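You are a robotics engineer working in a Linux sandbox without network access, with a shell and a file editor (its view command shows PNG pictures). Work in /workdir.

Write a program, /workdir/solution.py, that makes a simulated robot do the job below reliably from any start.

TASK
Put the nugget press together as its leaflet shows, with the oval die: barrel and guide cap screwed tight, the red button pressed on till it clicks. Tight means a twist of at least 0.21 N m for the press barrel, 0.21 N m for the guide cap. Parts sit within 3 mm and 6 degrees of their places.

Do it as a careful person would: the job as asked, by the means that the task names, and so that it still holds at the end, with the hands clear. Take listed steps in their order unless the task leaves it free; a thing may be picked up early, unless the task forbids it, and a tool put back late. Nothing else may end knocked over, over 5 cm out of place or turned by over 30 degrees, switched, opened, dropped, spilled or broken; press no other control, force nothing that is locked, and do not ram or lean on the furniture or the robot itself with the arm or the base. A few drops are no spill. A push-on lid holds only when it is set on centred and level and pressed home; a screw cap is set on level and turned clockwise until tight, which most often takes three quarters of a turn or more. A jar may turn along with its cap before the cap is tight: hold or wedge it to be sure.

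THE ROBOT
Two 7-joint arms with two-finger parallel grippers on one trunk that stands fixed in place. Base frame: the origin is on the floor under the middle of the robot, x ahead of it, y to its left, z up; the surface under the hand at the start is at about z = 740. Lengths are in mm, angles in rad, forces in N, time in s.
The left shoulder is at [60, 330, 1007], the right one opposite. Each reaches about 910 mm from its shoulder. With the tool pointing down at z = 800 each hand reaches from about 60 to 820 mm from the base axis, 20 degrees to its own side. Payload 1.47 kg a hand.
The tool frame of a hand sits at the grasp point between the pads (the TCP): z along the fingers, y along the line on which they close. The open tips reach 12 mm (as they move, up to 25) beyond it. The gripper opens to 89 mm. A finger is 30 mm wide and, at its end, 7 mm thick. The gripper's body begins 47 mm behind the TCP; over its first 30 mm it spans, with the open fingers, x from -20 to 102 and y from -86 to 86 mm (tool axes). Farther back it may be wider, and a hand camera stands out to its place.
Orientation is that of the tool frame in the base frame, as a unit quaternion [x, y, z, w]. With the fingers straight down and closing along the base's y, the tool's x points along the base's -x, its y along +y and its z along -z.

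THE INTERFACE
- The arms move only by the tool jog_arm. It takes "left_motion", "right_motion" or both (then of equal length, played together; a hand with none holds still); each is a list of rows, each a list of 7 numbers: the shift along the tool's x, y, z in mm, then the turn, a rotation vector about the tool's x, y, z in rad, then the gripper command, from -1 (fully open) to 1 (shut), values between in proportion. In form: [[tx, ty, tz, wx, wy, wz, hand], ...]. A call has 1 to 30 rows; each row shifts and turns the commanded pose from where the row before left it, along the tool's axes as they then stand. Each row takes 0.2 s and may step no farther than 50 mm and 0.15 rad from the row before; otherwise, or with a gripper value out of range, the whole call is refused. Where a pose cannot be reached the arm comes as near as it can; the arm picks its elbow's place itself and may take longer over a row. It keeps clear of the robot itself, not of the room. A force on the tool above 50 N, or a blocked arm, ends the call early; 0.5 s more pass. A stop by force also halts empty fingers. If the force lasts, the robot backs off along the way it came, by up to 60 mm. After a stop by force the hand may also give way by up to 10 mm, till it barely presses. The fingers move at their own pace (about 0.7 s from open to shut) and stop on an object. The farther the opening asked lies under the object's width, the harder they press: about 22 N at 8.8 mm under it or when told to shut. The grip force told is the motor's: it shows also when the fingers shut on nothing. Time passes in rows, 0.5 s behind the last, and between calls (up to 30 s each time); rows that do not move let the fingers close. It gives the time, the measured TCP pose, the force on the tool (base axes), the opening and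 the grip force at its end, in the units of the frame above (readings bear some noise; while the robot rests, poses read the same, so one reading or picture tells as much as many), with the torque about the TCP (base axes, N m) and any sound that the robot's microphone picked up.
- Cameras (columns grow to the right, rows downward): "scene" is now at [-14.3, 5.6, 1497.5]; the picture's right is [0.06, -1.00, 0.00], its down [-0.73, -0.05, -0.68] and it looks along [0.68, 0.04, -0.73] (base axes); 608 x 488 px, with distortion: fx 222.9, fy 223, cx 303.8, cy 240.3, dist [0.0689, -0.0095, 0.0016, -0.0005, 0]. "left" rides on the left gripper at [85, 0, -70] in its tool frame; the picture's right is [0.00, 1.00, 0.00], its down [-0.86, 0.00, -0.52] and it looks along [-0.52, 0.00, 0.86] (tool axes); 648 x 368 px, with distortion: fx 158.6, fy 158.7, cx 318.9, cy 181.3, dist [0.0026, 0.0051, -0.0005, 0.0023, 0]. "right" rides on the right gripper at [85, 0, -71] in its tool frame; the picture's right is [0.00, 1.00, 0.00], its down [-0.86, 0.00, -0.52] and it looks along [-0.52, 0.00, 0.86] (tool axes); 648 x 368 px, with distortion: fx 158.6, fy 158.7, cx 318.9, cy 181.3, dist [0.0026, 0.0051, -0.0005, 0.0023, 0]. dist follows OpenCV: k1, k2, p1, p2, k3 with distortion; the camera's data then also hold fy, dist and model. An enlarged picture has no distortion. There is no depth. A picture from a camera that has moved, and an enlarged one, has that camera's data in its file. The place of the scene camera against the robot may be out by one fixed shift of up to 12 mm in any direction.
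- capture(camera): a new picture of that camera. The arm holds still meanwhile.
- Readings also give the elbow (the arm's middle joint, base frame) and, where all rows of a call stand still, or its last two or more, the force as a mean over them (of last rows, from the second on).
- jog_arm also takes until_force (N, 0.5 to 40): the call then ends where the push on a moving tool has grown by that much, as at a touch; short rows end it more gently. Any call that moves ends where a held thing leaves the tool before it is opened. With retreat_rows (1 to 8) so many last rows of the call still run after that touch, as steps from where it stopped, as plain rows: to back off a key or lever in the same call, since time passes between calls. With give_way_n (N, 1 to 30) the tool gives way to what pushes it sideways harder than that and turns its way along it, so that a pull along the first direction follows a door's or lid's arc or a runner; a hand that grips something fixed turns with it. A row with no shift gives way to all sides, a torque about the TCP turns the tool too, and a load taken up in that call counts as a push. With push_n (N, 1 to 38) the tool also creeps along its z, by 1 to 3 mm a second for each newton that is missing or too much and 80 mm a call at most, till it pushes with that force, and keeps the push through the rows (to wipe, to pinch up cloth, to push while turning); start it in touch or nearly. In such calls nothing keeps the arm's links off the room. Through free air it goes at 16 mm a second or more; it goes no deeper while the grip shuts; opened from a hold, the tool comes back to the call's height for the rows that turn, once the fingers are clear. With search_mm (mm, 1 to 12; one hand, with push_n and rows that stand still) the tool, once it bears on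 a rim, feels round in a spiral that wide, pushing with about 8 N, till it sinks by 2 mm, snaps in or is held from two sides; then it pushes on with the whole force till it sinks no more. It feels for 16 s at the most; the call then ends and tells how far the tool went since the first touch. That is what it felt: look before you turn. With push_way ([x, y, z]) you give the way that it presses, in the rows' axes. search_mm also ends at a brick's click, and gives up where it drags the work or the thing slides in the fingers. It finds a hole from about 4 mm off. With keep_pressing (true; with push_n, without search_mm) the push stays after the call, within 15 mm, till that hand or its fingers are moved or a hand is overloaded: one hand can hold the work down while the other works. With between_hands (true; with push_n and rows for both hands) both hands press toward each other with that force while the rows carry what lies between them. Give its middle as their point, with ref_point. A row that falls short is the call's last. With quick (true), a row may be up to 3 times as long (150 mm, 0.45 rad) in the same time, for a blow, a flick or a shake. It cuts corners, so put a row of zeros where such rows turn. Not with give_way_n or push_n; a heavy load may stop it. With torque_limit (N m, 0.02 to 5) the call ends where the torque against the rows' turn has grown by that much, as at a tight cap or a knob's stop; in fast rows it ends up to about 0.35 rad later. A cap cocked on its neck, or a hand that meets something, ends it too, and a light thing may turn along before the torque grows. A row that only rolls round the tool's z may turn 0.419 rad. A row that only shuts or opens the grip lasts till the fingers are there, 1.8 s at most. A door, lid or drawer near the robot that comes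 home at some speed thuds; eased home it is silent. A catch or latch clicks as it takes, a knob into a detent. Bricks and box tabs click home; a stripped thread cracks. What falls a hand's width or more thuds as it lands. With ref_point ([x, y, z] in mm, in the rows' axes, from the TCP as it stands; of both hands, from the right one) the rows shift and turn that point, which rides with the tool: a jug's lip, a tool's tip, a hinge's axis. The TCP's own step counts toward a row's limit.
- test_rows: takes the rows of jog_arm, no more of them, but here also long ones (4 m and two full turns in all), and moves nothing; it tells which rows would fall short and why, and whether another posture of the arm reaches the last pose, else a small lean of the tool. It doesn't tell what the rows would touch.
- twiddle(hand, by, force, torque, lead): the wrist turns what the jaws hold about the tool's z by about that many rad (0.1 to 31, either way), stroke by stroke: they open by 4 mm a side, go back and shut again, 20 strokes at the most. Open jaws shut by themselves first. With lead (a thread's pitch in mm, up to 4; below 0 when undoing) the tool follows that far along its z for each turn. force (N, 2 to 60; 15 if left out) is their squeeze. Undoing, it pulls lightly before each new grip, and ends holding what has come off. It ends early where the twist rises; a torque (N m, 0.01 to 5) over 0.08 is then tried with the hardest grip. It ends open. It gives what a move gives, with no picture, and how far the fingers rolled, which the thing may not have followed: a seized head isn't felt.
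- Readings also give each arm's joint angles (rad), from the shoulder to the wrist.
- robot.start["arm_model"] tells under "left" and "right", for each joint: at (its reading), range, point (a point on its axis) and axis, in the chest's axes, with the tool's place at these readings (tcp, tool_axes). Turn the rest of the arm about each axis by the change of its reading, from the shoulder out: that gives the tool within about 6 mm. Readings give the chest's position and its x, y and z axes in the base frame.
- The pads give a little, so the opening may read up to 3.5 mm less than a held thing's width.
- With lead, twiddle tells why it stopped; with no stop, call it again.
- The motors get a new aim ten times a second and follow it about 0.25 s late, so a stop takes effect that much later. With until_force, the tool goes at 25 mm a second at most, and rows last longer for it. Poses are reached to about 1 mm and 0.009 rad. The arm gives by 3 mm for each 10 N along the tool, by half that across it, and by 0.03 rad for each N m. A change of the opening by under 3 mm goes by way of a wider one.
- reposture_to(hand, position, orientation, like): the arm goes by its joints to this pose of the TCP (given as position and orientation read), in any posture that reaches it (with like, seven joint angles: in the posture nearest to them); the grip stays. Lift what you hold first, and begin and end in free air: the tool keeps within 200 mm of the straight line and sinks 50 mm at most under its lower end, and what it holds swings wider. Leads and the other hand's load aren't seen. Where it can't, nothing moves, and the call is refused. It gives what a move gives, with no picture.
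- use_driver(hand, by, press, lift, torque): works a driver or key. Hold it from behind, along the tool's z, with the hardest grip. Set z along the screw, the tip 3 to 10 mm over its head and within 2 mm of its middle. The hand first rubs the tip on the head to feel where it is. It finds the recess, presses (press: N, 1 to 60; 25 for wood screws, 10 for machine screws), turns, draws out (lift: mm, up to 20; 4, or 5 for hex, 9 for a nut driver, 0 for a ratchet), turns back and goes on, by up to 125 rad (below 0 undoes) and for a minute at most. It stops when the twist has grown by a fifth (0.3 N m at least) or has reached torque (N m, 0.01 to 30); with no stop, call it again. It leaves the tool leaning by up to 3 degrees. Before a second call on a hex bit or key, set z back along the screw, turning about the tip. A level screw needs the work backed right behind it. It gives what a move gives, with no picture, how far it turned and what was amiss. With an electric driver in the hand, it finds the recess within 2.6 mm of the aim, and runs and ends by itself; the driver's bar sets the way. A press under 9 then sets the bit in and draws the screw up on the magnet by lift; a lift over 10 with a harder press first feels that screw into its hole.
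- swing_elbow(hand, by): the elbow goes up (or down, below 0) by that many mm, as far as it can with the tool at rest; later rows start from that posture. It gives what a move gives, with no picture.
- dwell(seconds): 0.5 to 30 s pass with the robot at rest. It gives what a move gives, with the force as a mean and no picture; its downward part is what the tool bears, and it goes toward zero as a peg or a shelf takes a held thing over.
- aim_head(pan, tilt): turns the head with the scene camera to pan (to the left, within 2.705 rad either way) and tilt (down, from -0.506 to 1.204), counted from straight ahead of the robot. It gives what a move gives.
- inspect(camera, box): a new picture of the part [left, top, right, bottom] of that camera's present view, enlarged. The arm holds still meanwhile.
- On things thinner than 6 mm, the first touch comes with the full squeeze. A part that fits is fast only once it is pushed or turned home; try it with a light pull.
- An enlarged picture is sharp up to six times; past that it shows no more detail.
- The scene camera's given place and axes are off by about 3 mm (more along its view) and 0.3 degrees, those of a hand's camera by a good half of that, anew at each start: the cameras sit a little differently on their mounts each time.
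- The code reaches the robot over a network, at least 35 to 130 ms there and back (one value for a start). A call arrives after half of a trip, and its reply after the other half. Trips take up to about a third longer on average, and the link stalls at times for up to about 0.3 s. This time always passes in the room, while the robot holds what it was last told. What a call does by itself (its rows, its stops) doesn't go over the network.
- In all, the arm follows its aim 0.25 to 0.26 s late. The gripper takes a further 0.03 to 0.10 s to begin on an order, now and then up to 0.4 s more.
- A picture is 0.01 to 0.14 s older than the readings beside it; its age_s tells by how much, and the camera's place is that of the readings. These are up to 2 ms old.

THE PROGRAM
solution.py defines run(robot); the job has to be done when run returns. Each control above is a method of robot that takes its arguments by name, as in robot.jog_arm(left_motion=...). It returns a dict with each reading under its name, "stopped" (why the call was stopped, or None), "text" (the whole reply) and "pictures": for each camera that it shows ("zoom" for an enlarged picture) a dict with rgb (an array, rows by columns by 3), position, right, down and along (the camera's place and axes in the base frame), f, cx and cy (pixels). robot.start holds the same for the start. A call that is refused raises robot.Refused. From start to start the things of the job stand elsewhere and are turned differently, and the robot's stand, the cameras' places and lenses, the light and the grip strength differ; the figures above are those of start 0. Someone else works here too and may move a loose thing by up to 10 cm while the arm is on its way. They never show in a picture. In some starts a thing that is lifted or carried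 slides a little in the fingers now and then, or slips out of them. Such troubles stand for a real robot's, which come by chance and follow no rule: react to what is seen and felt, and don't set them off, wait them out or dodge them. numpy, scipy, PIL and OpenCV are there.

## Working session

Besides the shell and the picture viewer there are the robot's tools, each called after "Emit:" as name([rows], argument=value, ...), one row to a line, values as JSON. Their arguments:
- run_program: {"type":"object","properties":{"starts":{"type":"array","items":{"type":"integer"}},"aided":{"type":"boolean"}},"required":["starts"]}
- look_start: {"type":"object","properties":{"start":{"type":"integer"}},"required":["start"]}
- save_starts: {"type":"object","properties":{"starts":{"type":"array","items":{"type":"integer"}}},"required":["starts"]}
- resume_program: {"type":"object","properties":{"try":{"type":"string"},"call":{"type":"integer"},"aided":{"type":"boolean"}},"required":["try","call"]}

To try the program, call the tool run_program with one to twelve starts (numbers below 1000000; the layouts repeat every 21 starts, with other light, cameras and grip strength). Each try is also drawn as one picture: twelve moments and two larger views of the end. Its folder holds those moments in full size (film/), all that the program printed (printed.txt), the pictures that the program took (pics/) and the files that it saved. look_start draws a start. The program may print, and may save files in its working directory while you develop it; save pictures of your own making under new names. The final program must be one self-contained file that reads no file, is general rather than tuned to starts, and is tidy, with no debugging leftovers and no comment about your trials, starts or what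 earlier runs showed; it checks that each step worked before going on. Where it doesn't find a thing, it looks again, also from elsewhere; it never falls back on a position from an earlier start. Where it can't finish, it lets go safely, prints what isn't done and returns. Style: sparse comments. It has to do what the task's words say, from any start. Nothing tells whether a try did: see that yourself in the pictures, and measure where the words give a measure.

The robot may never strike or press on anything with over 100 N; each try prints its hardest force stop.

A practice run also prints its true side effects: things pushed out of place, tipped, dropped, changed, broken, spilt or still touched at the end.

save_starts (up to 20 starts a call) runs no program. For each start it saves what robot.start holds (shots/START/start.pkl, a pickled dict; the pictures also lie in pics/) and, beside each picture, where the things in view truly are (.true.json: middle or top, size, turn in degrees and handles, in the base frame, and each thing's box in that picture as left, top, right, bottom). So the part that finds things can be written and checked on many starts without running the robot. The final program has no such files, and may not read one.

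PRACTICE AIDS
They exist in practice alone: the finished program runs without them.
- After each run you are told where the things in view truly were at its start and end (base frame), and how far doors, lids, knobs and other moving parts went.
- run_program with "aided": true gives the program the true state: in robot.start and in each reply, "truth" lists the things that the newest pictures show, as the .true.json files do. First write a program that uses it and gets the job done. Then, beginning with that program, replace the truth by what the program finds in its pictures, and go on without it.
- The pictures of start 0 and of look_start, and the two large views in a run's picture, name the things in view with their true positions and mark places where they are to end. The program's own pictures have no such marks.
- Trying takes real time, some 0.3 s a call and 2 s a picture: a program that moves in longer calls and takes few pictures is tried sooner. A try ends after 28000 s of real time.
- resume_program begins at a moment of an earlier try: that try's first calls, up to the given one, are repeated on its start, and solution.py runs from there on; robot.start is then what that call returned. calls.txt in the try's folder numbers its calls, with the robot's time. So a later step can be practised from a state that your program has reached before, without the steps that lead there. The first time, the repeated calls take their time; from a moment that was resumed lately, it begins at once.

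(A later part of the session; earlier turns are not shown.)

```bash
cd /workdir; cat src/d_motion.py
```

```text
# ---------------------------------------------------------------- moving

class Trouble(Exception):
    """A step did not go as planned."""


class FellShort(Trouble):
    """An arm did not reach a pose."""


class Lost(Trouble):
    """A part cannot be found or cannot be taken."""


@dataclass(eq=False)
class Grip:
    thing: Thing
    pose: np.ndarray  # of the tool, in the thing's frame
    width: float
    cost: float = 0.0

    @property
    def opening(self):
        return min(self.width + 22, max(self.width + 12, 80))


def leaning(azimuth, lean):
    """The tool's axes with the fingers leaning toward the azimuth and the camera on the far side."""
    return yaw(azimuth) @ pitch(-lean) @ np.diag([1.0, -1, -1, 1])


def azimuth_of(tool):
    return wrap(np.degrees(np.arctan2(tool[..., 1, 1], tool[..., 0, 1])) + 90)


def stretch(side, tool):
    """The distance from the shoulder to the wrist; the arm is straight at 649."""
    along = tool[..., :3, 2]
    arm = np.array([60, 330 * SIDE[side], 1007]) - place(tool) + 246.8 * along
    return np.hypot(np.sum(arm * along, -1), norm(np.cross(arm, along)) - 76)


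def twist(side, tool):
    """How far the hand is turned from the way its arm points."""
    return abs(wrap(azimuth_of(tool) - np.degrees(np.arctan2(tool[1, 3] - 330 * SIDE[side], tool[0, 3] - 60))))


def paced(poses, speed, turn):
    """Poses along a line of poses, at most `speed` and `turn` apart, easing in and out."""
    along = np.cumsum([0] + [max(norm(place(b) - place(a)) / speed, norm(turn_between(a, b)) / turn, 1e-6)
                             for a, b in zip(poses, poses[1:])])
    ticks = np.arange(1, np.ceil(along[-1]) + 3)
    steps = np.minimum(np.minimum(ticks, ticks[::-1]), 3)
    at = np.interp(np.cumsum(steps) / steps.sum() * along[-1], along, np.arange(len(poses)))
    legs = np.minimum(at.astype(int), len(poses) - 2)
    return [blend(poses[leg], poses[leg + 1], value - leg) for leg, value in zip(legs, at)]


def headroom(thing):
    """The room to leave under a carried thing; a tall one may slide a long way down in the fingers."""
    return 32 if thing.high[2] > 50 else 15


def overpass(corners, body, relief, room, floor):
    """The lowest way along the corners on which the body's points stay above the floor and have room over things."""
    path = [corners[0]]
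    for a, b in zip(corners, corners[1:]):
        count = 1 + int(max(norm(place(b)[:2] - place(a)[:2]) / 12, norm(turn_between(a, b)) / 6))
        path.extend(blend(a, b, np.arange(1, count + 1) / count))
    path = np.array(path)
    points = carry(path, body)
    heights = path[:, 2, 3] + np.maximum(relief.rise(points) + room, floor - points[..., 2].min(1))
    heights[[0, -1]] = np.maximum(heights, path[:, 2, 3])[[0, -1]]
    heights = np.minimum(np.maximum.accumulate(heights), np.maximum.accumulate(heights[::-1])[::-1])
    apart = np.abs(np.subtract.outer(np.arange(len(path)), np.arange(len(path))))
    path[:, 2, 3] = np.max(heights - 25 * np.maximum(apart - 1, 0), 1)
    return np.array([corners[0], *path, corners[-1]])


def courses(side, start, goal, things, opening, load=None):
    """Ways up, across and down, the best of each kind first. A load goes low and round things rather than over them."""
    body, relief, room = hand_skin(opening, 18), Relief(things, 13), 15
    if load:
        body, room = np.vstack([body, carry(inv(load.pose), load.thing.skin[:300])]), headroom(load.thing)

    def way(*vias):
        return overpass([start, *vias, goal], body, relief, room, TABLE + (room if load else 85))

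    def cost(path):
        risk = np.ones(len(path))
        if load:
            points = carry(path @ inv(load.pose), load.thing.skin[:30])
            risk += (points[..., 2].min(1) - TABLE) / 20 + 3 * np.any(relief.under(points) > TABLE + 3, 1)
        steps = np.maximum(norm(np.diff(place(path), axis=0)), 8)
        return steps @ (risk[1:] + risk[:-1]) + 500 * np.sum(np.maximum(stretch(side, path) - 634, 0))

    def detours(kind):
        low, high = sorted([start[1, 3], goal[1, 3]])
        paths = []
        for corner in lattice(np.arange(515, 700, 35), np.clip(np.arange(low - 70, high + 71, 35), -300, 340), [0]):
            before, after = (norm(place(end)[:2] - corner[:2]) for end in (start, goal))
            share = before / (before + after)
            vias = blend(start, goal, np.array({"even": [share], "early": [1], "late": [0], "upright": [0, 1]}[kind]))
            if kind == "upright":
                vias = np.array([leaning(azimuth_of(via), 10) for via in vias])
            vias[:, :3, 3] = *corner[:2], 0
            paths.append(way(*vias))
        return sorted(paths, key=cost)[:9:4]

    direct = way()
    simple = not load and stretch(side, direct).max() < 634
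    if simple:
        yield direct
    even, early = detours("even"), detours("early")
    yield from sorted([even[0], early[0]] + [direct] * (not simple), key=cost)
    late, erect = detours("late"), detours("upright")
    yield from sorted([late[0], erect[0]], key=cost)
    yield from sorted(even[1:] + early[1:] + late[1:] + erect[1:], key=cost)


def thinned(path, count=22):
    return [*path[::len(path) // count + 1], path[-1]]


class Rig:
    """The robot with its latest readings and what is known about its cameras."""

    def __init__(self, robot):
        self.robot, self.readings = robot, robot.start
        self.hands = {side: Hand(self, side) for side in SIDE}
        self.lenses = dict(robot.start["pictures"])
        self.mounts = {side: inv(hand.pose) @ camera_pose(self.lenses[side]) for side, hand in self.hands.items()}
        self.mounts["scene"] = np.eye(4)
        self.greys, self.clicked = {}, False

    def call(self, control, **arguments):
        try:
            reply = getattr(self.robot, control)(**arguments)
        except self.robot.Refused as refusal:
            raise Trouble(f"{control} was refused: {refusal}") from refusal
        if "left_position" in reply:
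            self.readings = reply
        self.clicked |= "snap" in str(reply.get("heard"))
        return reply

    def aim_head(self, pan, down):
        self.call("aim_head", pan=float(np.radians(pan)), tilt=float(np.radians(down)))
        self.lenses["scene"] = self.call("capture", camera="scene")["pictures"]["scene"]

    def view(self, camera, point, radius):
        """An enlarged picture of what lies within the radius of a point."""
        self.call("dwell", seconds=0.6)
        hand, lens = self.hands.get(camera), self.lenses[camera]
        carrier = hand.pose if hand else camera_pose(lens)
        local = carry(inv(carrier @ self.mounts[camera]), point) + radius * np.array([[-1, -1, 0], [1, 1, 0]])
        local[:, 2] = np.maximum(local[:, 2], norm(local[:, :2]) / 2.5)
        corners, size = pixel(lens, local), np.array(lens["rgb"].shape[1::-1])
        half = np.clip(np.max(np.ptp(corners, axis=0) / size), 1 / 6, 1) * size / 2
        centre = np.clip(corners.mean(0), half, size - half)
        box = [int(value) for value in (*(centre - half), *(centre + half))]
        picture = self.call("inspect", camera=camera, box=box)["pictures"]["zoom"]
        view = View(picture, camera, carrier, self.mounts[camera], [(carrier, hand.width)] if hand else [])
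        view.grey = self.greys.setdefault(camera, view.table_colour(point))
        return view


class Hand:
    def __init__(self, rig, side):
        self.rig, self.side = rig, side
        self.opening, self.load, self.parked = 89.0, None, False
        self.home = shift(540, 600 * SIDE[side], 1000) @ leaning(0, 10)

    def read(self, name):
        return np.array(self.rig.readings[f"{self.side}_{name}"], float)

    @property
    def pose(self):
        turn = Rotation.from_quat(self.read("orientation"))
        return shift(*self.read("position")) @ spin(turn.as_rotvec(degrees=True))

    @property
    def held(self):
        """The pose of the thing in the fingers."""
        return self.pose @ inv(self.load.pose)

    @property
    def width(self):
        return float(self.read("grip_width"))

    @property
    def push(self):
        """How hard the hand presses down."""
        return float(self.read("contact_force")[2])

    def rows(self, path):
        grip = 1 - 2 * self.opening / 89
        return [[float(value) for value in (*place(inv(a) @ b), *np.radians(turn_between(a, b)), grip)]
                for a, b in zip([self.pose, *path], path)]

    def follow(self, path, **options):
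        """Goes through the poses, a row each; gives why it was stopped, if it was."""
        rows = self.rows([*path, path[-1]])
        for first in range(0, len(rows), 30):
            reply = self.rig.call("jog_arm", **{f"{self.side}_motion": rows[first:first + 30]}, **options)
            self.parked = False
            if self.load and self.width < 0.6 * self.load.width:
                raise Trouble(f"the {self.load.thing.name} slipped from the fingers")
            if reply["stopped"]:
                return reply["stopped"]
        if norm(place(self.pose) - place(path[-1])) > 8 and "out of reach" in reply["text"]:
            raise FellShort(f"the {self.side} hand fell short")
        return None

    def move(self, *legs, speed=30):
        """Goes through free air; each leg is a list of poses."""
        path = [self.pose]
        for leg in legs:
            if norm(place(leg[-1]) - place(path[-1])) > 1 or norm(turn_between(path[-1], leg[-1])) > 0.5:
                path += paced([path[-1], *leg], speed, 7)
        why = self.follow(path)
        if why:
            raise Trouble(f"the {self.side} hand was stopped: {why}")

    def feel(self, *poses, force=3.0, speed=4):
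        """Goes slowly and stops at a touch; tells whether the way was free."""
        return not self.follow(paced([self.pose, *poses], speed, 3), until_force=force)

    def lift(self, height):
        return self.feel(raised(self.pose, height), force=8, speed=6)

    def settle(self, goal):
        for _ in range(4):
            if norm(place(goal) - place(self.pose)) < 0.55 and norm(turn_between(self.pose, goal)) < 0.7:
                break
            self.feel(blend(self.pose, goal, 0.8), force=8)

    def grip(self, opening):
        if opening != self.opening:
            self.opening = opening
            self.rig.call("jog_arm", **{f"{self.side}_motion": self.rows([self.pose])})

    def go(self, goal, things, then=()):
        """Takes the first way on which the arm reaches the goal and then the other poses; tells if there is one."""
        if norm(place(goal) - place(self.pose)) < 3 and norm(turn_between(self.pose, goal)) < 3:
            return True
        for path in courses(self.side, self.pose, goal, things, round(self.width), self.load):
            if self.reaches([path[1], *thinned(path[2:]), *then]):
                self.move(list(path[1:2]), list(path[2:-1]), list(path[-1:]), speed=20 if self.load else 35)
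                return True
            print("   no way", CALLS, self.side, show(goal), self.read("joint angles").round(2).tolist(), LAST[0]["text"][22:130].replace("\n", " "))  # DBG
        return False

    def travel(self, goal, things, then=()):
        """Goes to a pose; an empty hand that finds no way takes a fresh posture first."""
        if self.go(goal, things, then):
            return
        if self.load or self.parked:
            raise Trouble(f"the {self.side} hand finds no way")
        self.park(things)
        self.travel(goal, things, then)

    def reaches(self, poses):
        return "fall short" not in self.rig.call("test_rows", **{f"{self.side}_motion": self.rows(poses)})["text"]

    def take_posture(self):
        """Goes home by the joints, elbow up and out, wrist in the middle of its roll."""
        orientation = Rotation.from_matrix(self.home[:3, :3]).as_quat().tolist()
        for height in (0, 0, 30, 60):
            with suppress(Trouble):
                self.rig.call("reposture_to", hand=self.side, position=place(raised(self.home, height)).tolist(),
                              orientation=orientation, like=[-1.0, 0.5, 0.7, 1.8, 0.3, 1.0, -0.3])
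                break
        self.parked = norm(place(self.pose) - place(self.home)) < 70

    def park(self, things):
        for _ in range(9):
            if self.parked:
                return
            with suppress(FellShort):
                if self.go(self.home, things) or self.pose[2, 3] > 990 and self.pose[0, 3] < 600:
                    self.take_posture()
                else:
                    high = raised(self.pose, max(1000 - self.pose[2, 3], 0))
                    self.move([high], [shift(min(560 - high[0, 3], 0)) @ high])
        raise Trouble(f"the {self.side} hand cannot get away")

    def view(self, point, radius):
        return self.rig.view(self.side, point, radius)
```

```bash
cd /workdir; cat src/e_bench.py
```

```text
# ---------------------------------------------------------------- finding things

LAID_OUT, STRAYED = (175, 170), (275, 210)  # how far from the middle of a half of the table things may be


def clarity(thing):
    """A good match of a thing in a close look; steel and black show fainter edges."""
    return {PAN: 0.56, PISTON: 0.62, BARREL: 0.65, CAP: 0.67, HANDLE: 0.7}.get(thing, 0.78)


class Bench:
    """Knows where things are, and looks for them."""

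    def __init__(self, rig):
        self.rig, self.poses, self.last_seen = rig, {}, {}

    @property
    def stand(self):
        return self.poses[STAND]

    def things(self, *but):
        return [(thing, pose) for thing, pose in self.poses.items() if thing not in but]

    def park(self, but=None):
        for hand in self.rig.hands.values():
            if hand is not but:
                hand.park(self.things())

    def find_stand(self):
        for head, y, within in ((None, 0, 3), ((0, 48), 0, 30), ((25, 48), 350, 30), ((-25, 48), -350, 30)):
            if head:
                self.rig.aim_head(*head)
            middle = np.array([700, y, TABLE + 30])
            view = self.rig.view("scene", middle, 240)
            match, pose = search(view, STAND, upright(STAND, within=within), middle, (160, 260))
            print("stand", round(match, 2), pose is not None and show(pose), view.grey)  # DBG
            if match > 0.4:
                self.poses[STAND] = pose
                return
        raise Trouble("the stand is not to be seen")

    def overview(self):
        """The left and right halves of the table from the scene camera: pairs of a middle and a view."""
        self.park()
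        middles = place(self.stand) + [[-75, 135, 10], [-75, -135, 10]]
        return [(middle, self.rig.view("scene", middle, 170)) for middle in middles]

    def find_leaflet(self, halves):
        views, others = [view for _, view in halves], self.things(LEAFLET)
        starts = ranked(result for turn in np.arange(-8, 8.1, 0.5) for result in peaks(
            views, LEAFLET, self.stand @ shift(90, 0, 1) @ yaw(turn) @ pitch(-60), spread(36, 60, 0, 1.5), 1.5, others))
        match, pose = best_of(views, LEAFLET, starts[:4], FLAT, others)
        print("leaflet", round(match, 2), show(inv(self.stand) @ pose), cpu())  # DBG
        if match:
            self.poses[LEAFLET] = pose

    def standing(self, halves, thing, span):
        """The best (match, pose) of a thing that stands as it was laid out."""
        rests = upright(thing, within=45 if thing is PAN else 180)
        if thing in (DIE, NOODLE_DIE):
            rests = upright(thing, TABLE + BOARD.high[2]) + rests * (BOARD in self.poses)
        return best(search(view, thing, rests, middle, span, self.things(thing)) for middle, view in halves)

    def survey(self, halves, thing, least):
        match, pose = self.standing(halves, thing, LAID_OUT)
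        print("survey", thing.name, round(match, 2), pose is not None and show(pose), cpu())  # DBG
        if match > least:
            self.poses[thing], self.last_seen[thing] = pose, [view.smooth for _, view in halves]

    def lookouts(self, side, height):
        """Poses from which a hand sees the stand from above and aslant, from as far round as it reaches."""
        points = []
        for back, lean, order in ((100, 45, 1), (10, 33, -1)):
            tools = [self.stand @ yaw(azimuth) @ shift(-back, 0, height) @ leaning(0, lean)
                     for azimuth in range(-60, 61, 10)]
            tools = [tool for tool in tools if stretch(side, tool) < 622]
            points += (tools[:1] + tools[1:][-1:])[::order]
        return points

    def sight_stand(self, hand, tool):
        hand.travel(tool, self.things())
        view = hand.view(carry(self.stand, [-10, 0, 40]), 80)
        starts = [pose for z in (-4, 0, 4)
                  for _, pose in peaks([view], STAND, raised(self.stand, z), spread(22, 22, 0, 1.2), 1.2)]
        match, pose = best_of([view], STAND, starts, [5, 5, 5, 0.3, 0.3, 2])
        print("calib", hand.side, round(match, 2), show(pose), view.grey)  # DBG
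        return {view: pose} if match > 0.4 else {}

    def calibrate(self):
        """Measures the stand's place and the hand cameras' mounts, and corrects the scene camera by them."""
        rough, sightings = self.stand, {}
        for hand in self.rig.hands.values():
            for tool in self.lookouts(hand.side, 170):
                with suppress(Trouble):
                    sightings |= self.sight_stand(hand, tool)
            hand.park(self.things())
        if any(sum(view.camera == side for view in sightings) < 2 for side in SIDE):
            raise Trouble("the hand cameras do not see the stand well")
        stand = calibrate(sightings, STAND, rough, self.rig.mounts)
        error = shift(*(place(stand) - place(rough)))
        self.poses = {thing: error @ pose for thing, pose in self.things()} | {STAND: stand}
        scene = camera_pose(self.rig.lenses["scene"])
        self.rig.mounts["scene"] = inv(scene) @ error @ scene @ self.rig.mounts["scene"]
        print("calibrated", show(stand), [round(view.match(STAND, stand), 2) for view in sightings], cpu())  # DBG

    def near(self, view, thing, span):
        """The best (match, pose) of a thing about where it was last seen; in doubt it has stayed there."""
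        pose, others = self.poses[thing], self.things(thing)
        stayed = best_of([view], thing, [pose], FLAT, others)
        if stayed[0] > 0.9 * clarity(thing):
            return stayed
        moved = search(view, thing, [shift(*-place(pose)[:2]) @ pose], place(pose), (span, span), others)
        return moved if moved[0] > stayed[0] + 0.07 else stayed

    def track(self, view, thing, span):
        match, pose = self.near(view, thing, span)
        print("  track", thing.name, round(match, 2), pose is not None and show(pose)); true(thing.name)  # DBG
        if match < 0.35:
            del self.poses[thing]
            raise Trouble(f"the {thing.name} is not where it was")
        self.poses[thing] = pose

    def refresh(self, loose, wanted):
        """Sees whether the loose things are still in their places; the wanted one is left for a closer search."""
        halves = self.overview()
        for thing in loose:
            if thing in self.poses and any(self.near(view, thing, 4)[0] > 0.4 for _, view in halves):
                if tilt(self.poses[thing]) < 3 and self.poses[thing][2, 3] < TABLE + 3:
                    self.last_seen[thing] = [view.smooth for _, view in halves]
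            elif thing in self.poses or thing is not wanted:
                self.survey(halves, thing, 0.5)
        return halves

    def look_at(self, thing, pose):
        """Two views of a thing from well apart, by the hand that sees it best."""
        others, middle = self.things(thing), carry(pose, thing.middle)
        things, points = [*others, (thing, pose)], carry(pose, thing.skin[:60])
        relief, pairs = Relief(things, 13), []
        for side, hand in self.rig.hands.items():
            stations = []
            for azimuth, (back, lean) in itertools.product(range(-80, 81, 20), ((25, 33), (115, 45))):
                tool = shift(*middle) @ yaw(azimuth) @ shift(-back, 0, 25 + thing.radius) @ leaning(0, lean)
                tool = raised(tool, max(0, relief.rise(carry(tool, hand_skin(80, 18))) + 25))
                if stretch(side, tool) < 622 and twist(side, tool) < 80:
                    eye = place(tool @ self.rig.mounts[side])
                    seen = 1 - hidden(eye, [(tool, 80)], points, others).mean()
                    stations.append((seen * min(1, 200 / norm(eye - middle)), unit(eye - middle), tool))
            for (one, ray, tool), (two, other_ray, other_tool) in itertools.combinations(stations, 2):
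                worth = np.sqrt(one * two) * np.minimum(abs(ray - other_ray)[:2], 0.38).sum() * (1.5 - hand.parked / 2)
                pairs.append((worth - abs(azimuth_of(tool) - azimuth_of(other_tool)) / 5000, (hand, tool, other_tool)))
        if not pairs:
            return []
        hand, *tools = best(pairs)[1]
        self.park(but=hand)
        views = []
        for tool in sorted(tools, key=lambda tool: norm(place(tool) - place(hand.pose))):
            hand.travel(tool, things)
            hand.grip(max(hand.opening, 80))
            views.append(hand.view(middle, 1.3 * thing.radius + 15))
        return views

    def examine(self, thing, pose, berths=()):
        """Takes a close look where a thing seems to be, in one of its berths or anyhow; tells whether it is there."""
        self.poses.pop(thing, None)
        views, others, middle = self.look_at(thing, pose), self.things(), carry(pose, thing.middle)
        if not views:
            return False
        slack, (enough, sure) = [2, 2, 2, 2, 2, 5], clarity(thing) * np.array([0.65, 0.83])
        berths = [berth for berth in berths if norm(carry(berth, thing.middle) - middle) < 70]
        match, found = best_of(views, thing, berths[:1], slack, others)
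        if match < sure:
            starts = ranked(result for berth in (*berths, pose)
                            for result in peaks(views, thing, berth, spread(4, 4, 1, 1), 1, others))
            starts = starts[:3] + [climb(views, thing, start, others) for start in starts[:2]]
            match, found = best([(match + 0.02, found), best_of(views, thing, starts, slack, others)])
        if match < sure:
            match, found = best([(match, found), *rummage(views, thing, middle, [12 + thing.radius / 5] * 2, others)])
        print("  examine", thing.name, round(match, 2), found is not None and show(found), CALLS, cpu()); true(thing.name)  # DBG
        if match > enough:
            self.poses[thing] = thing.tidy(found)
        return match > enough

    def suspects(self, halves, thing, berths):
        """Poses worth a close look for a thing that is missing."""
        match, pose = best(self.standing(halves, thing, span) for span in (LAID_OUT, STRAYED))
        print("  standing", round(match, 2), pose is not None and show(pose), cpu())  # DBG
        if match > 0.6:
            yield pose
        found = [(match, pose)]
        for (_, view), earlier in zip(halves, self.last_seen.get(thing, ())):
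            view.compare(earlier)
        for middle, view in halves:
            found += rummage([view], thing, middle, STRAYED, self.things())
            found += [(view.match(thing, berth, self.things()), berth) for berth in berths]
        print("  suspects", [(round(float(m), 2), show(p).round().tolist()) for m, p in sorted(found, key=lambda r: -r[0])[:5] if m], cpu()); true(thing.name)  # DBG
        yield from ranked(result for result in found if result[0] > 0.22)[:8]
        yield berths[0]
        for hand in self.rig.hands.values():
            for tool in self.lookouts(hand.side, 240)[:2]:
                self.park(but=hand)
                hand.travel(tool, self.things())
                middle = carry(self.stand, [-30, 0, 0])
                found = rummage([hand.view(middle, 190)], thing, middle, (150, 200), self.things())
                print("  suspects", hand.side, [(round(float(m), 2), show(p).round().tolist()) for m, p in sorted(found, key=lambda r: -r[0])[:5]], cpu())  # DBG
                yield from ranked(result for result in found if result[0] > 0.35)[:3]

    def find(self, halves, thing, berths):
        tried = []
        for pose in self.suspects(halves, thing, berths):
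            middle = carry(pose, thing.middle)
            if all(norm(middle - other) > 12 for other in tried):
                tried.append(middle)
                if self.examine(thing, pose, berths):
                    return
        raise Lost(f"the {thing.name} is nowhere to be seen")
```

```bash
cd /workdir; cat src/f_plan.py
```

```text
# ---------------------------------------------------------------- planning

@dataclass(eq=False)
class Part:
    """Heights are those of the part's foot above the table."""
    thing: Thing
    seat: np.ndarray  # its final pose in the stand's frame
    mouth: float      # where it meets what it goes on or into
    stop: float       # where lowering it ends
    width: float      # between the pads
    bites: list       # the pads' lowest corner, ahead of the part's axis and above its foot, and the hand's lean
    holds: list       # other places to take it by: a frame with y between the pads, and the width there
    side: float = 0   # its tilt when it lies on its side, if it can
    screwed: bool = False

    def grips(self):
        """The grips by which it can be put on the press."""
        azimuths = {PAN: [0], HANDLE: [0, 180]}.get(self.thing, range(0, 360, 10))
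        tip = shift(15, 0, -tip_depth(self.width))
        return [Grip(self.thing, yaw(azimuth) @ shift(x, 0, z) @ leaning(0, lean) @ tip, self.width, 0.5 * rank)
                for azimuth in azimuths for rank, (x, z, lean) in enumerate(self.bites)]

    def handholds(self, pose):
        """The grips from above by which it can be moved, however it lies."""
        azimuths = [0, 180] if self.thing in (PAN, HANDLE) else np.arange(0, 360, 20)
        grips = []
        for (frame, width), x, depth in itertools.product(self.holds, (0, -9, 9), (8, 4)):
            tools = yaw(azimuths)[:, None] @ frame @ leaning(0, np.arange(0, 360, 10))
            for tool in tools.reshape(-1, 4, 4) @ shift(x, 0, depth - tip_depth(width)):
                _, roll, down = (pose @ tool)[2, :3]
                if abs(roll) < 0.45 and down < -0.25:
                    grips.append(Grip(self.thing, tool, width, 1 + 6 * abs(roll) + abs(x) / 15 + 3 / depth))
        return grips


def across(z, width):
    return shift(z=z), width


def endways(length):
    return shift(z=length / 2) @ spin([90, 0, 0]), length


def bites(z, *leans):
    return [(-2, z, lean) for lean in leans]


PARTS = [
    Part(PAN, shift(0.5, 0, 14), 14, 14, 28, [(-73, 3.5, 30), (-74, 3.5, 22), (-69, 3.5, 42), (-62, 3.5, 58)],
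         [across(12, 75), (shift(-65, 0, 14), 28)]),
    Part(DIE, shift(z=50) @ yaw(90), 64, 63, 52.5, bites(1, 25, 32), [across(4.5, 52.5)]),
    Part(BARREL, shift(z=56), 64, 62, 55.5, bites(33, 30, 38),
         [across(42, 55.5), across(20, 58), endways(66)], 90, screwed=True),
    Part(PISTON, shift(z=56), 122, 56, 9.5, bites(80, 30, 38), [across(45, 9.5), across(70, 9.5), across(7, 48)], 100),
    Part(CAP, shift(z=113), 178, 119, 62.5, bites(1.5, 35, 42),
         [across(6, 62.5), across(20, 33.5), endways(26)], screwed=True),
    Part(SLEEVE, shift(z=139), 178, 139, 19, bites(1.5, 35, 28, 42), [across(7, 19), endways(14)], 90),
    Part(HANDLE, shift(z=153) @ yaw(90), 178, 153, 22, bites(1.5, 35, 42, 49, 56),
         [across(7, 22), (shift(30, 0, 7), 22), endways(14)]),
    Part(BUTTON, shift(z=168), 178, 168, 21, bites(3, 35, 28, 42), [across(7, 21), endways(15.5)], 90)]
PITCH, STROKE = 3.0, 70.0
LANE = Thing("lane", [Slab((-190, -75), (-45, 45), (0, 20))], spacing=8)


def hover(pose, grip):
    """How far a hand has to rise from a grip to be clear above the thing."""
    fingers = carry(pose @ grip.pose, hand_corners(grip.opening))
    return carry(pose, grip.thing.skin[:500])[:, 2].max() - fingers[:, 2].min() + 25


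def cheapest(options):
    return sorted((option for option in options if option[0] < np.inf), key=lambda option: option[0])


class Planner:
    """Weighs the ways to take a part and to bring it somewhere. An option is (cost, side, grip, route)."""

    def __init__(self, part, bench):
        self.part, self.stand, self.things, self.costs = part, bench.stand, bench.things(part.thing), {}

    @staticmethod
    def posture(side, tool):
        """The cost of a stretched arm and a twisted wrist."""
        far, turn = stretch(side, tool), twist(side, tool)
        return 4 * ramp(far, 590, 638) ** 2 + (turn / 80) ** 2 if far < 638 and turn < 110 else np.inf

    def crowding(self, tool, grip):
        """The cost of having little room for the open hand."""
        key = grip.width, np.round(tool + 1e-3, 1).tobytes()
        if key not in self.costs:
            points = carry(raised(tool, 4), hand_skin(grip.opening))
            rooms = np.array([clearance(points, [thing], 15) for thing in self.things])
            cost = 5 * np.sum(ramp(rooms, 15, 2) ** 2) + ramp(clearance(points, [(NEIGHBOURS, self.stand)]), 10, -15)
            free = rooms.min() > 2 and clearance(carry(tool, WRIST_SKIN), [(TABLES, self.stand)]) > 10
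            self.costs[key] = cost if free else np.inf
        return self.costs[key]

    def strain(self, side, tools, grip):
        cost = max(self.posture(side, tool) for tool in tools)
        return cost + max(self.crowding(tool, grip) for tool in tools) if cost < np.inf else cost

    def pick(self, side, pose, grip):
        """The cost of coming down on the part and taking it."""
        top = hover(pose, grip)
        tools = [raised(pose @ grip.pose, height) for height in (0, top / 2, top, top + 40, top + 80)]
        cost = grip.cost + self.strain(side, tools[:3], grip)
        if cost == np.inf or any(self.crowding(tool, grip) == np.inf for tool in tools[3:]):
            return np.inf
        points = np.vstack([carry(tool, hand_skin(grip.opening)) for tool in tools[:2]])
        return cost if clearance(points, [(grip.thing, pose)]) > 1.5 else np.inf

    @staticmethod
    def within_reach(pose, grips):
        for grip, side in itertools.product(grips, SIDE):
            tool = pose @ grip.pose
            if Planner.posture(side, tool) < np.inf and carry(tool, hand_corners(grip.width))[:, 2].min() > TABLE - 0.5:
                yield side, grip

    def deliveries(self, pose, grips, routes):
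        """The options for taking the part along one of the routes, the best first."""
        options = []
        for side, grip in self.within_reach(pose, grips):
            cost = self.pick(side, pose, grip)
            for route in routes if cost < np.inf else ():
                turn = abs(azimuth_of(route[0] @ grip.pose) - azimuth_of(pose @ grip.pose))
                strain = self.strain(side, [step @ grip.pose for step in route], grip)
                options.append((cost + strain + turn / 180, side, grip, route))
        print("  options", sum(o[0] < np.inf for o in options), sorted(round(float(o[0]), 1) for o in options)[:3], cpu())  # DBG
        return cheapest(options)

    def releases(self, grip):
        """The best few (cost, pose at the origin) in which to let the part go: best where it ends upright."""
        thing, leans = grip.thing, np.arange(-44.0, 87, 2)
        tools = leaning(0, leans)
        poses = tools @ inv(grip.pose)
        tilts = np.minimum(tilt(poses), 180 - tilt(poses)) if thing.flips else tilt(poses)
        basin = np.degrees(np.arctan2(thing.high[1], thing.middle[2])) * (1.0 if thing is CAP else 0.55)
        feet = carry(poses, thing.skin[:1500])[..., 2].min(1)
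        lowest = np.minimum(feet, carry(tools, hand_corners(grip.width))[..., 2].min(1) - 1)
        tipping, off_side = tilts / basin, abs(tilts - self.part.side)
        costs = np.select([tipping < 1, off_side < 10, tilts > 170],
                          [2 * tipping + 6 * tipping ** 6, 12 + off_side / 5, 24], np.inf)
        costs += np.where(feet - lowest < 18, (feet - lowest) / 3, np.inf) + 3 * ramp(abs(leans - 25), 30, 65) ** 2
        found = []
        while len(found) < 3 and costs.min() < np.inf:
            index = costs.argmin()
            middle = carry(poses[index], thing.middle)
            found.append((costs[index], shift(-middle[0], -middle[1], TABLE - lowest[index]) @ poses[index]))
            costs[abs(leans - leans[index]) < 9] = np.inf
        return found

    def spots(self, pose, others):
        """A dozen free places on the table, each with a cost."""
        free = Relief(others, 3).heights < TABLE + 1
        points = carry(self.stand, lattice(np.arange(-180, 21, 10), np.arange(-220, 221, 10), [0]))
        rooms = 2 * cv2.distanceTransform(free.astype(np.uint8), cv2.DIST_L2, 5)[Relief.cells(points)]
        ways, spots = norm(points[:, :2] - place(pose)[:2]) / 120, []
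        for index in np.argsort(ways + 6 * ramp(rooms - self.part.thing.high[1], 50, 0)):
            if len(spots) < 12 and all(norm(points[index, :2] - spot) > 40 for _, spot in spots):
                spots.append((ways[index], points[index, :2]))
        return spots

    def landings(self, side, grip, spots, others, bound=np.inf):
        """The options for setting the part down, turned so that it is easy to take again."""
        options, thing = [], grip.thing
        for (cost, rest), (way, spot), azimuth in itertools.product(self.releases(grip), spots, range(-90, 91, 30)):
            there = shift(*spot) @ yaw(azimuth) @ rest
            total = cost + way + self.posture(side, there @ grip.pose)
            if thing in (PAN, HANDLE) or abs(tilt(there) - self.part.side) < 10 < self.part.side:
                total += abs(wrap(heading(there @ pitch(-tilt(there))), thing.period or 180)) / 25
            if total < bound:
                room = clearance(carry(there, thing.skin[:300]), others, 40)
                total += 5 * ramp(room, 40, 8) ** 2 + self.crowding(there @ grip.pose, grip) if room > 8 else np.inf
                options.append((total, side, grip, [raised(there, 20), there]))
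                bound = min(bound, total + 1.5)
        return options

    def removals(self, pose, keep_clear):
        """The options for moving the part to a free place, and for standing it up if it has fallen."""
        others, options, hopes = [*self.things, *keep_clear], [], []
        for side, grip in self.within_reach(pose, self.part.grips() + self.part.handholds(pose)):
            release = min((cost for cost, _ in self.releases(grip)), default=np.inf)
            hopes.append((grip.cost + self.posture(side, pose @ grip.pose) + release, side, grip))
        spots, tried = self.spots(pose, others), 0
        for _, side, grip in cheapest(hopes):
            cost = self.pick(side, pose, grip)
            if cost < np.inf:
                found = cheapest(self.landings(side, grip, spots, others))[:2]
                options += [(cost + total, *rest) for total, *rest in found]
                tried += 1
            if tried >= 15 and len(options) >= 24:
                break
        print("  removals", len(hopes), tried, sorted(round(float(o[0]), 1) for o in options)[:5], cpu())  # DBG
        return cheapest(options)
```

```bash
cd /workdir; cat src/g_job.py
```

```text
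# ---------------------------------------------------------------- the job

class Job:
    def __init__(self, robot):
        self.rig = Rig(robot)
        self.bench = Bench(self.rig)
        self.done, self.fast, self.attempts = [], set(), Counter()

    def berths(self, part):
        """The poses in which a part may be on the press, its seat first."""
        seat = self.bench.stand @ part.seat
        if part.thing is PAN:
            return [seat @ shift(-back) @ yaw(turn) for back in range(0, 90, 6) for turn in (0, -5, 5)]
        return [raised(seat, height) @ yaw(turn) for height in np.arange(0, part.mouth + 2 - part.seat[2, 3], 3)
                for turn in np.arange(0, part.thing.period or 1, 10 if part.thing is DIE else 6)]

    def entered(self, part, pose):
        return tilt(pose) < 12 and any(norm(place(pose) - place(berth)) < 8 for berth in self.berths(part))

    def placed(self, part, share):
        """Whether a part is in its place, within a share of 3 mm and 6 degrees, and fast if it has to be."""
        if part.thing not in self.bench.poses or (part.screwed or part.thing is BUTTON) and part not in self.fast:
            return False
        off = inv(self.bench.stand @ part.seat) @ self.bench.poses[part.thing]
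        turn = abs(wrap(heading(off), part.thing.period)) if part.thing.period else 0
        return norm(place(off) * [1, 1, 0.7]) < 3 * share and max(tilt(off), turn + 1) < 6 * share

    def routes(self, part):
        """The ways onto the press: the part's poses, from the first in free air on."""
        seat, pose = self.bench.stand @ part.seat, self.bench.poses[part.thing]
        if part.thing is PAN:
            return [[seat @ shift(x, 0, z) for x, z in ((-100, 6), (-35, 6), (-25, 2), (0, 0))]]
        turns = range(0, 360, part.thing.period or 10)
        if self.entered(part, pose):
            turns = [heading(inv(seat) @ pose)]
            turns = np.round(np.divide(turns, 180)) * 180 if part.thing.period else turns
        if part.thing is DIE:
            turns = np.add(turns, 2)  # it turns back a little as it drops into the ring
        ends = [raised(seat @ yaw(turn), part.stop - part.seat[2, 3]) for turn in turns]
        height = part.mouth + headroom(part.thing) + 1 - part.stop
        return [[raised(end, height), end] + [end @ yaw(-STROKE)] * part.screwed for end in ends]

    def choose(self, options):
        """The first of the options that the arm can carry out; kinds that have been tried before cost more."""
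        def kind(_, side, grip, route):
            return side, grip.thing, round(grip.cost, 1), round(azimuth_of(route[0] @ grip.pose) / 30)

        self.bench.park()
        options = sorted(options, key=lambda option: option[0] + self.attempts[kind(*option)] ** 2)
        for option in options[:8] + options[8:120:4]:
            _, side, grip, route = option
            hand, pose, others = self.rig.hands[side], self.bench.poses[grip.thing], self.bench.things(grip.thing)
            start, tools = pose @ grip.pose, [step @ grip.pose for step in route]
            above = raised(start, hover(pose, grip))
            approach = next(courses(side, hand.pose, above, self.bench.things(), round(grip.opening)))
            approach = [*thinned(approach[1:], 7), start]
            ways = itertools.islice(courses(side, start, tools[0], others, round(grip.width), grip), 5)
            if hand.reaches(approach) and any(hand.reaches([*approach, *thinned(way[1:], 15), *tools]) for way in ways):
                print("  plan", grip.thing.name, side, grip.width, "az/lean", [(round(azimuth_of(t)), round(lean_of(t))) for t in (start, tools[0])], show(route[-1]), cpu())  # DBG
                self.attempts[kind(*option)] += 1
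                return hand, grip, route
            print("  no reach", side, [(round(azimuth_of(t)), round(lean_of(t))) for t in (start, tools[0])], LAST[0]["text"][:160])  # DBG
        return None

    def grasp(self, hand, grip, loose):
        """Takes hold of a thing; one that lies loose is looked at twice on the way down."""
        thing, bench = grip.thing, self.bench
        height = hover(bench.poses[thing], grip)
        hand.grip(grip.opening)
        tool = bench.poses[thing] @ grip.pose
        hand.travel(raised(tool, height), bench.things(), then=[tool])
        for level, span, next_level in ((height, 10, 5), (5, 4, 0)):
            if loose:
                bench.track(hand.view(carry(bench.poses[thing], thing.middle), thing.radius + 3 * span), thing, span)
            tool = bench.poses[thing] @ grip.pose
            hand.settle(raised(tool, level))
            if not hand.feel(raised(tool, next_level), speed=5 if next_level else 2):
                hand.lift(1)
                if hand.pose[2, 3] > tool[2, 3] + 5:
                    del bench.poses[thing]
                    raise Trouble(f"the fingers met something on their way to the {thing.name}")
            elif not next_level:
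                hand.settle(tool)
        print("  at grip", place(hand.pose) - place(tool), hand.read("contact_force"))  # DBG
        hand.grip(0)
        print("  width", hand.width, hand.read("grip_force"), hand.read("contact_force"))  # DBG
        held = inv(hand.pose) @ bench.poses.pop(thing)
        if abs(hand.width - grip.width) > 4:
            raise Trouble(f"the fingers missed the {thing.name}")
        held[1, 3] = inv(grip.pose)[1, 3]
        hand.load = replace(grip, pose=inv(held))

    def weigh_up(self, hand):
        """Looks how the part lies in the fingers, in which it may have slid and turned."""
        thing, others = hand.load.thing, self.bench.things()
        view = hand.view(carry(hand.held, thing.middle), thing.radius + 15)
        axes, slack = yaw(azimuth_of(hand.pose)), [1.5, 0.4, 1.0, 0.3, 1.5, 2]
        match, pose = best_of([view], thing, [hand.held], slack, others, axes)
        print("  held", round(match, 2), show(pose), "was", show(hand.held)); true(thing.name)  # DBG
        if match < 0.9 * clarity(thing):
            pad, offsets = carry(hand.pose, [0, 0, 15]), carry(axes, spread(14, 0, 10, 1) - [0, 0, 4])
            slid = ranked(result for angle in range(-21, 22, 3) for result in peaks(
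                [view], thing, about(pad, spin(axes[:3, 1] * angle)) @ hand.held, offsets, 1, others, 2))
            match, pose = best([(match + 0.1, pose), best_of([view], thing, slid[:6], slack, others, axes)])
            print("  slid?", round(match, 2), show(pose))  # DBG
        if match < 0.37:
            raise Trouble(f"the {thing.name} has shifted in the fingers")
        hand.load.pose = inv(pose) @ hand.pose

    def release(self, hand, opening=None):
        grip, pose = hand.load, hand.held
        self.bench.poses[grip.thing], hand.load = pose, None
        hand.grip(opening or grip.opening)
        hand.lift(hover(pose, grip))

    def set_down(self, hand, route):
        thing = hand.load.thing
        hand.travel(route[0] @ hand.load.pose, self.bench.things(), then=[route[1] @ hand.load.pose])
        self.lower(hand, route[1])
        print("  set down", show(hand.held), hand.read("contact_force"))  # DBG
        self.release(hand)
        self.bench.examine(thing, self.bench.poses[thing])

    def move_aside(self, part):
        """Moves a part to a free place, standing it up as far as it can; tells whether there was a way."""
        poses, lanes = self.bench.poses, []
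        if not self.done and part.thing is not PAN:
            lanes = [(LANE, self.bench.stand), (LANE, poses[PAN] @ shift(30))]
        plan = self.choose(Planner(part, self.bench).removals(poses[part.thing], lanes))
        if plan:
            hand, grip, route = plan
            self.grasp(hand, grip, loose=True)
            hand.lift(12)
            self.set_down(hand, route)
        return bool(plan)

    def free_hands(self):
        """Puts down whatever a hand still holds after a mishap."""
        for hand in self.rig.hands.values():
            if hand.load and hand.width > 3:
                hand.load = replace(hand.load, width=round(hand.width))
                part = next(part for part in PARTS if part.thing is hand.load.thing)
                if not self.entered(part, hand.held):
                    planner, others = Planner(part, self.bench), self.bench.things()
                    options = cheapest(planner.landings(hand.side, hand.load, planner.spots(hand.held, others), others))
                    for *_, route in options[:10]:
                        if hand.reaches([step @ hand.load.pose for step in route]):
                            self.set_down(hand, route)
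                            break
                    else:
                        hand.feel(raised(hand.pose, TABLE - hand.pose[2, 3]))
            if hand.load or hand.opening == 0:
                hand.load = None
                hand.grip(min(hand.width + 22, 89))
                hand.lift(30)

    def lower(self, hand, pose, slack=7):
        """Lowers the part until it bears; tells whether it got to within the slack of the pose."""
        goal = pose @ hand.load.pose
        if hand.pose[2, 3] > goal[2, 3] + 8:
            hand.feel(raised(goal, 5), speed=3)
        for _ in range(3):
            if hand.push < 4:
                hand.feel(raised(goal, -4), speed=1.5)
            print("  lowered", show(hand.held), hand.read("contact_force"))  # DBG
            if hand.pose[2, 3] < goal[2, 3] + 3.5:
                break
        return hand.pose[2, 3] < goal[2, 3] + slack

    def slide_in(self, hand, route):
        tools = [step @ hand.load.pose for step in route]
        hand.feel(*tools[1:3], speed=4)
        hand.feel(raised(tools[3], 2), speed=2)
        print("  slid", show(hand.held), hand.read("contact_force"))  # DBG
        if norm(place(hand.pose)[:2] - place(tools[3])[:2]) > 6:
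            return False
        return self.lower(hand, route[3])

    def stroke(self, hand, begin, angle, pace, limit):
        """One clockwise stroke along the thread; gives the angle turned and whether the torque stopped it."""
        before, axis = azimuth_of(hand.pose), place(self.bench.stand)
        arc = [raised(turned(begin, axis, -a), -PITCH * a / 360) for a in np.linspace(0, angle, 8)[1:]]
        why = hand.follow(paced([hand.pose, *arc], 3, pace), torque_limit=limit)
        print("  twist", round(before - azimuth_of(hand.pose)), why and why[:16], hand.read("contact_force"), hand.read("wrist_torque") * 100, hand.width)  # DBG
        return before - azimuth_of(hand.pose), "torque" in (why or "") or abs(hand.read("wrist_torque")[2]) > 0.3

    def regrip(self, hand, begin):
        load, hand.load = hand.load, None
        hand.grip(load.opening)
        hand.move([begin])
        hand.settle(begin)
        hand.grip(0)
        hand.load = load

    def screw(self, hand, part, start):
        """Turns the part stroke by stroke until it is tight."""
        top, travel = start @ hand.load.pose, start[2, 3] - TABLE - part.seat[2, 3]
        begin, total = raised(top, -0.7), 0.0
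        for _ in range(18):
            angle, tight = self.stroke(hand, begin, STROKE, 5 if PITCH * total / 360 < travel - 1 else 2.8, 0.3)
            total += angle
            begin = raised(top, -min(PITCH * total / 360, travel))
            self.regrip(hand, begin)
            if tight:
                angle, tight = self.stroke(hand, begin, 22, 0.85, 0.45)
                total += angle
                if tight:
                    print("  tight after", round(total))  # DBG
                    self.fast.add(part)
                    return
                self.regrip(hand, begin)

    def unscrew(self, hand, part):
        """Undoes a part that has got tight before it was home."""
        begin = turned(hand.pose, place(self.bench.stand), -STROKE)
        for _ in range(11):
            self.regrip(hand, begin)
            self.stroke(hand, begin, -STROKE, 5, 1.0)
            begin = raised(begin, PITCH * STROKE / 360)
        self.fast.discard(part)

    def press_home(self, hand, part):
        """Presses the part on, harder each time, until its click has been heard."""
        for _ in range(3):
            hand.feel(raised(hand.pose, -10), force=6, speed=1)
            if self.rig.clicked:
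                self.fast.add(part)
                return

    def install(self, part):
        """Puts a part on the press, or puts it right there; tells whether there was a way."""
        thing, pose = part.thing, self.bench.poses[part.thing]
        plan = self.choose(Planner(part, self.bench).deliveries(pose, part.grips(), self.routes(part)))
        if not plan:
            return False
        hand, grip, route = plan
        entered = self.entered(part, pose)
        self.grasp(hand, grip, loose=not entered)
        if entered and part.screwed and part in self.fast:
            self.unscrew(hand, part)
            entered = False
        elif entered and thing is not PAN:
            route[1] = raised(route[1], min(0, pose[2, 3] - route[1][2, 3]))
        elif not entered:
            hand.lift(12)
        slack = 7 if part.screwed else max(7, (part.mouth - part.stop) / 2)
        for miss in ((0, 0), (0, 0), (1.5, 0), (-1.5, 0), (0, 1.5), (0, -1.5)):
            steps = [shift(*miss) @ step for step in route]
            if entered and thing is PAN:
                hand.feel(raised(hand.pose, 2), steps[0] @ hand.load.pose, force=8)
            if not entered or thing is PAN:
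                hand.travel(steps[0] @ hand.load.pose, self.bench.things(), [step @ hand.load.pose for step in steps])
                self.weigh_up(hand)
                hand.settle(steps[0] @ hand.load.pose)
            if self.slide_in(hand, steps) if thing is PAN else self.lower(hand, steps[1], slack):
                break
            entered = thing is PAN
            if not entered:
                hand.feel(steps[0] @ hand.load.pose, force=8)
        else:
            raise Trouble(f"the {thing.name} does not go on")
        if part.screwed:
            self.screw(hand, part, route[1])
        if thing is BUTTON:
            self.press_home(hand, part)
        self.release(hand, part.width + 10 if thing is DIE else None)
        return True

    def true_up(self, die):
        """Spreads the fingertips in the die's hole, and so centres it in the ring and turns it into line."""
        pose, seat = self.bench.poses[DIE], self.bench.stand @ die.seat
        pose = shift(*place(pose)) @ yaw(heading(pose))
        turn = np.clip(wrap(heading(seat) - heading(pose), 180), -40, 40)
        goal = shift(*place(seat)[:2], pose[2, 3]) @ yaw(heading(pose) + turn)
        tips = [grip for grip in replace(die, width=6, bites=[(-3.8, 8, 25), (-3, 8, 30)]).grips()
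                if abs(wrap(azimuth_of(grip.pose), 180)) > 85]
        plan = self.choose(Planner(die, self.bench).deliveries(pose, tips, [[goal]]))
        if not plan:
            return False
        hand, grip, _ = plan
        hand.grip(4)
        hand.travel(raised(pose @ grip.pose, 20), self.bench.things())
        hand.settle(raised(pose @ grip.pose, 20))
        hand.feel(raised(pose @ grip.pose, -6.5), speed=2)
        print("  in hole", place(hand.pose) - place(pose @ grip.pose), hand.read("contact_force"))  # DBG
        hand.grip(36)
        print("  spread", hand.width, hand.read("grip_force"), hand.read("contact_force"))  # DBG
        hand.feel(*(blend(pose, goal, np.linspace(0.2, 1, 5)) @ inv(pose) @ hand.pose), force=10, speed=1)
        print("  turned", show(hand.pose), hand.width, hand.read("contact_force"), hand.read("wrist_torque") * 100)  # DBG
        hand.grip(4)
        hand.lift(30)
        return True

    def in_lane(self, pan):
        """The parts that stand in the way of sliding the pan in."""
        steps = self.routes(pan)[0]
        body = np.vstack([PAN.skin[:500], carry(pan.grips()[0].pose, hand_skin(50))])
        swept = carry(blend(steps[0], steps[-1], np.linspace(0, 1, 12) ** 2), body).reshape(-1, 3)
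        return [part for part in PARTS[1:] if part not in self.done and part.thing in self.bench.poses
                and clearance(swept, [(part.thing, self.bench.poses[part.thing])]) < 2.5]

    def beside(self, part):
        """The loose parts close to a part, the closest first."""
        points = carry(self.bench.poses[part.thing], part.thing.skin[:300])
        gaps = {other: clearance(points, [(other.thing, self.bench.poses[other.thing])], 70) for other in PARTS
                if other is not part and other not in self.done and other.thing in self.bench.poses}
        return [other for other in sorted(gaps, key=gaps.get) if gaps[other] < 70]

    def check(self, part):
        berths = self.berths(part)
        self.bench.examine(part.thing, berths[0], berths)

    def advance(self, part):
        """Does the next thing that brings a part nearer to its seat."""
        thing, bench = part.thing, self.bench
        self.free_hands()
        if not (thing in bench.poses and self.entered(part, bench.poses[thing])):
            halves = bench.refresh([NOODLE_DIE, *(other.thing for other in PARTS if other not in self.done)], thing)
            if thing not in bench.poses:
                bench.find(halves, thing, self.berths(part))
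                if self.placed(part, 0.7):
                    return
        for other in self.in_lane(part)[:1] if thing is PAN else ():
            if self.move_aside(other) or any(self.move_aside(next_to) for next_to in self.beside(other)):
                return
        if thing is DIE and self.entered(part, bench.poses[thing]) and self.true_up(part) or self.install(part):
            self.check(part)
        elif not any(self.move_aside(other) for other in [part, *self.beside(part)]):
            del bench.poses[thing]
            raise Lost(f"no hand can take the {thing.name}")

    def complete(self, part):
        tries = 0
        while not self.placed(part, 0.72 if tries < 3 else 1):
            if tries >= 16:
                raise Trouble(f"the {part.thing.name} could not be put in its place")
            tries += 1
            print(part.thing.name, CALLS, cpu(), self.rig.readings["clock"])  # DBG
            try:
                self.advance(part)
            except Trouble as trouble:
                print("TROUBLE", CALLS, [(h.side, show(h.pose), h.width) for h in self.rig.hands.values() if not h.parked])  # DBG
                print(f"Trying again: {trouble}.")
                tries += 5 * isinstance(trouble, Lost)

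    def prepare(self):
        for hand in self.rig.hands.values():
            hand.take_posture()
        self.bench.park()
        self.bench.find_stand()
        halves = self.bench.overview()
        self.bench.find_leaflet(halves)
        for thing in (DIE, NOODLE_DIE, BOARD, BARREL, PISTON, CAP, PAN, SLEEVE, HANDLE, BUTTON):
            self.bench.survey(halves, thing, 0.4)
        self.bench.calibrate()

    def work(self):
        self.prepare()
        for part in PARTS:
            self.rig.clicked = False
            self.complete(part)
            self.done.append(part)
        for part in PARTS:
            if part.thing in (PAN, HANDLE):
                with suppress(Trouble):
                    self.check(part)
                self.complete(part)


def run(robot):
    job = Job(robot)
    for step in (job.work, job.free_hands, job.bench.park):
        try:
            step()
        except Exception as trouble:
            print(f"Stopped: {trouble}.")
            print(__import__("traceback").format_exc())  # DBG
    missing = [part.thing.name for part in PARTS if not job.placed(part, 1)]
    print(f"Not in place: {', '.join(missing)}." if missing else "The press is put together.")
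```

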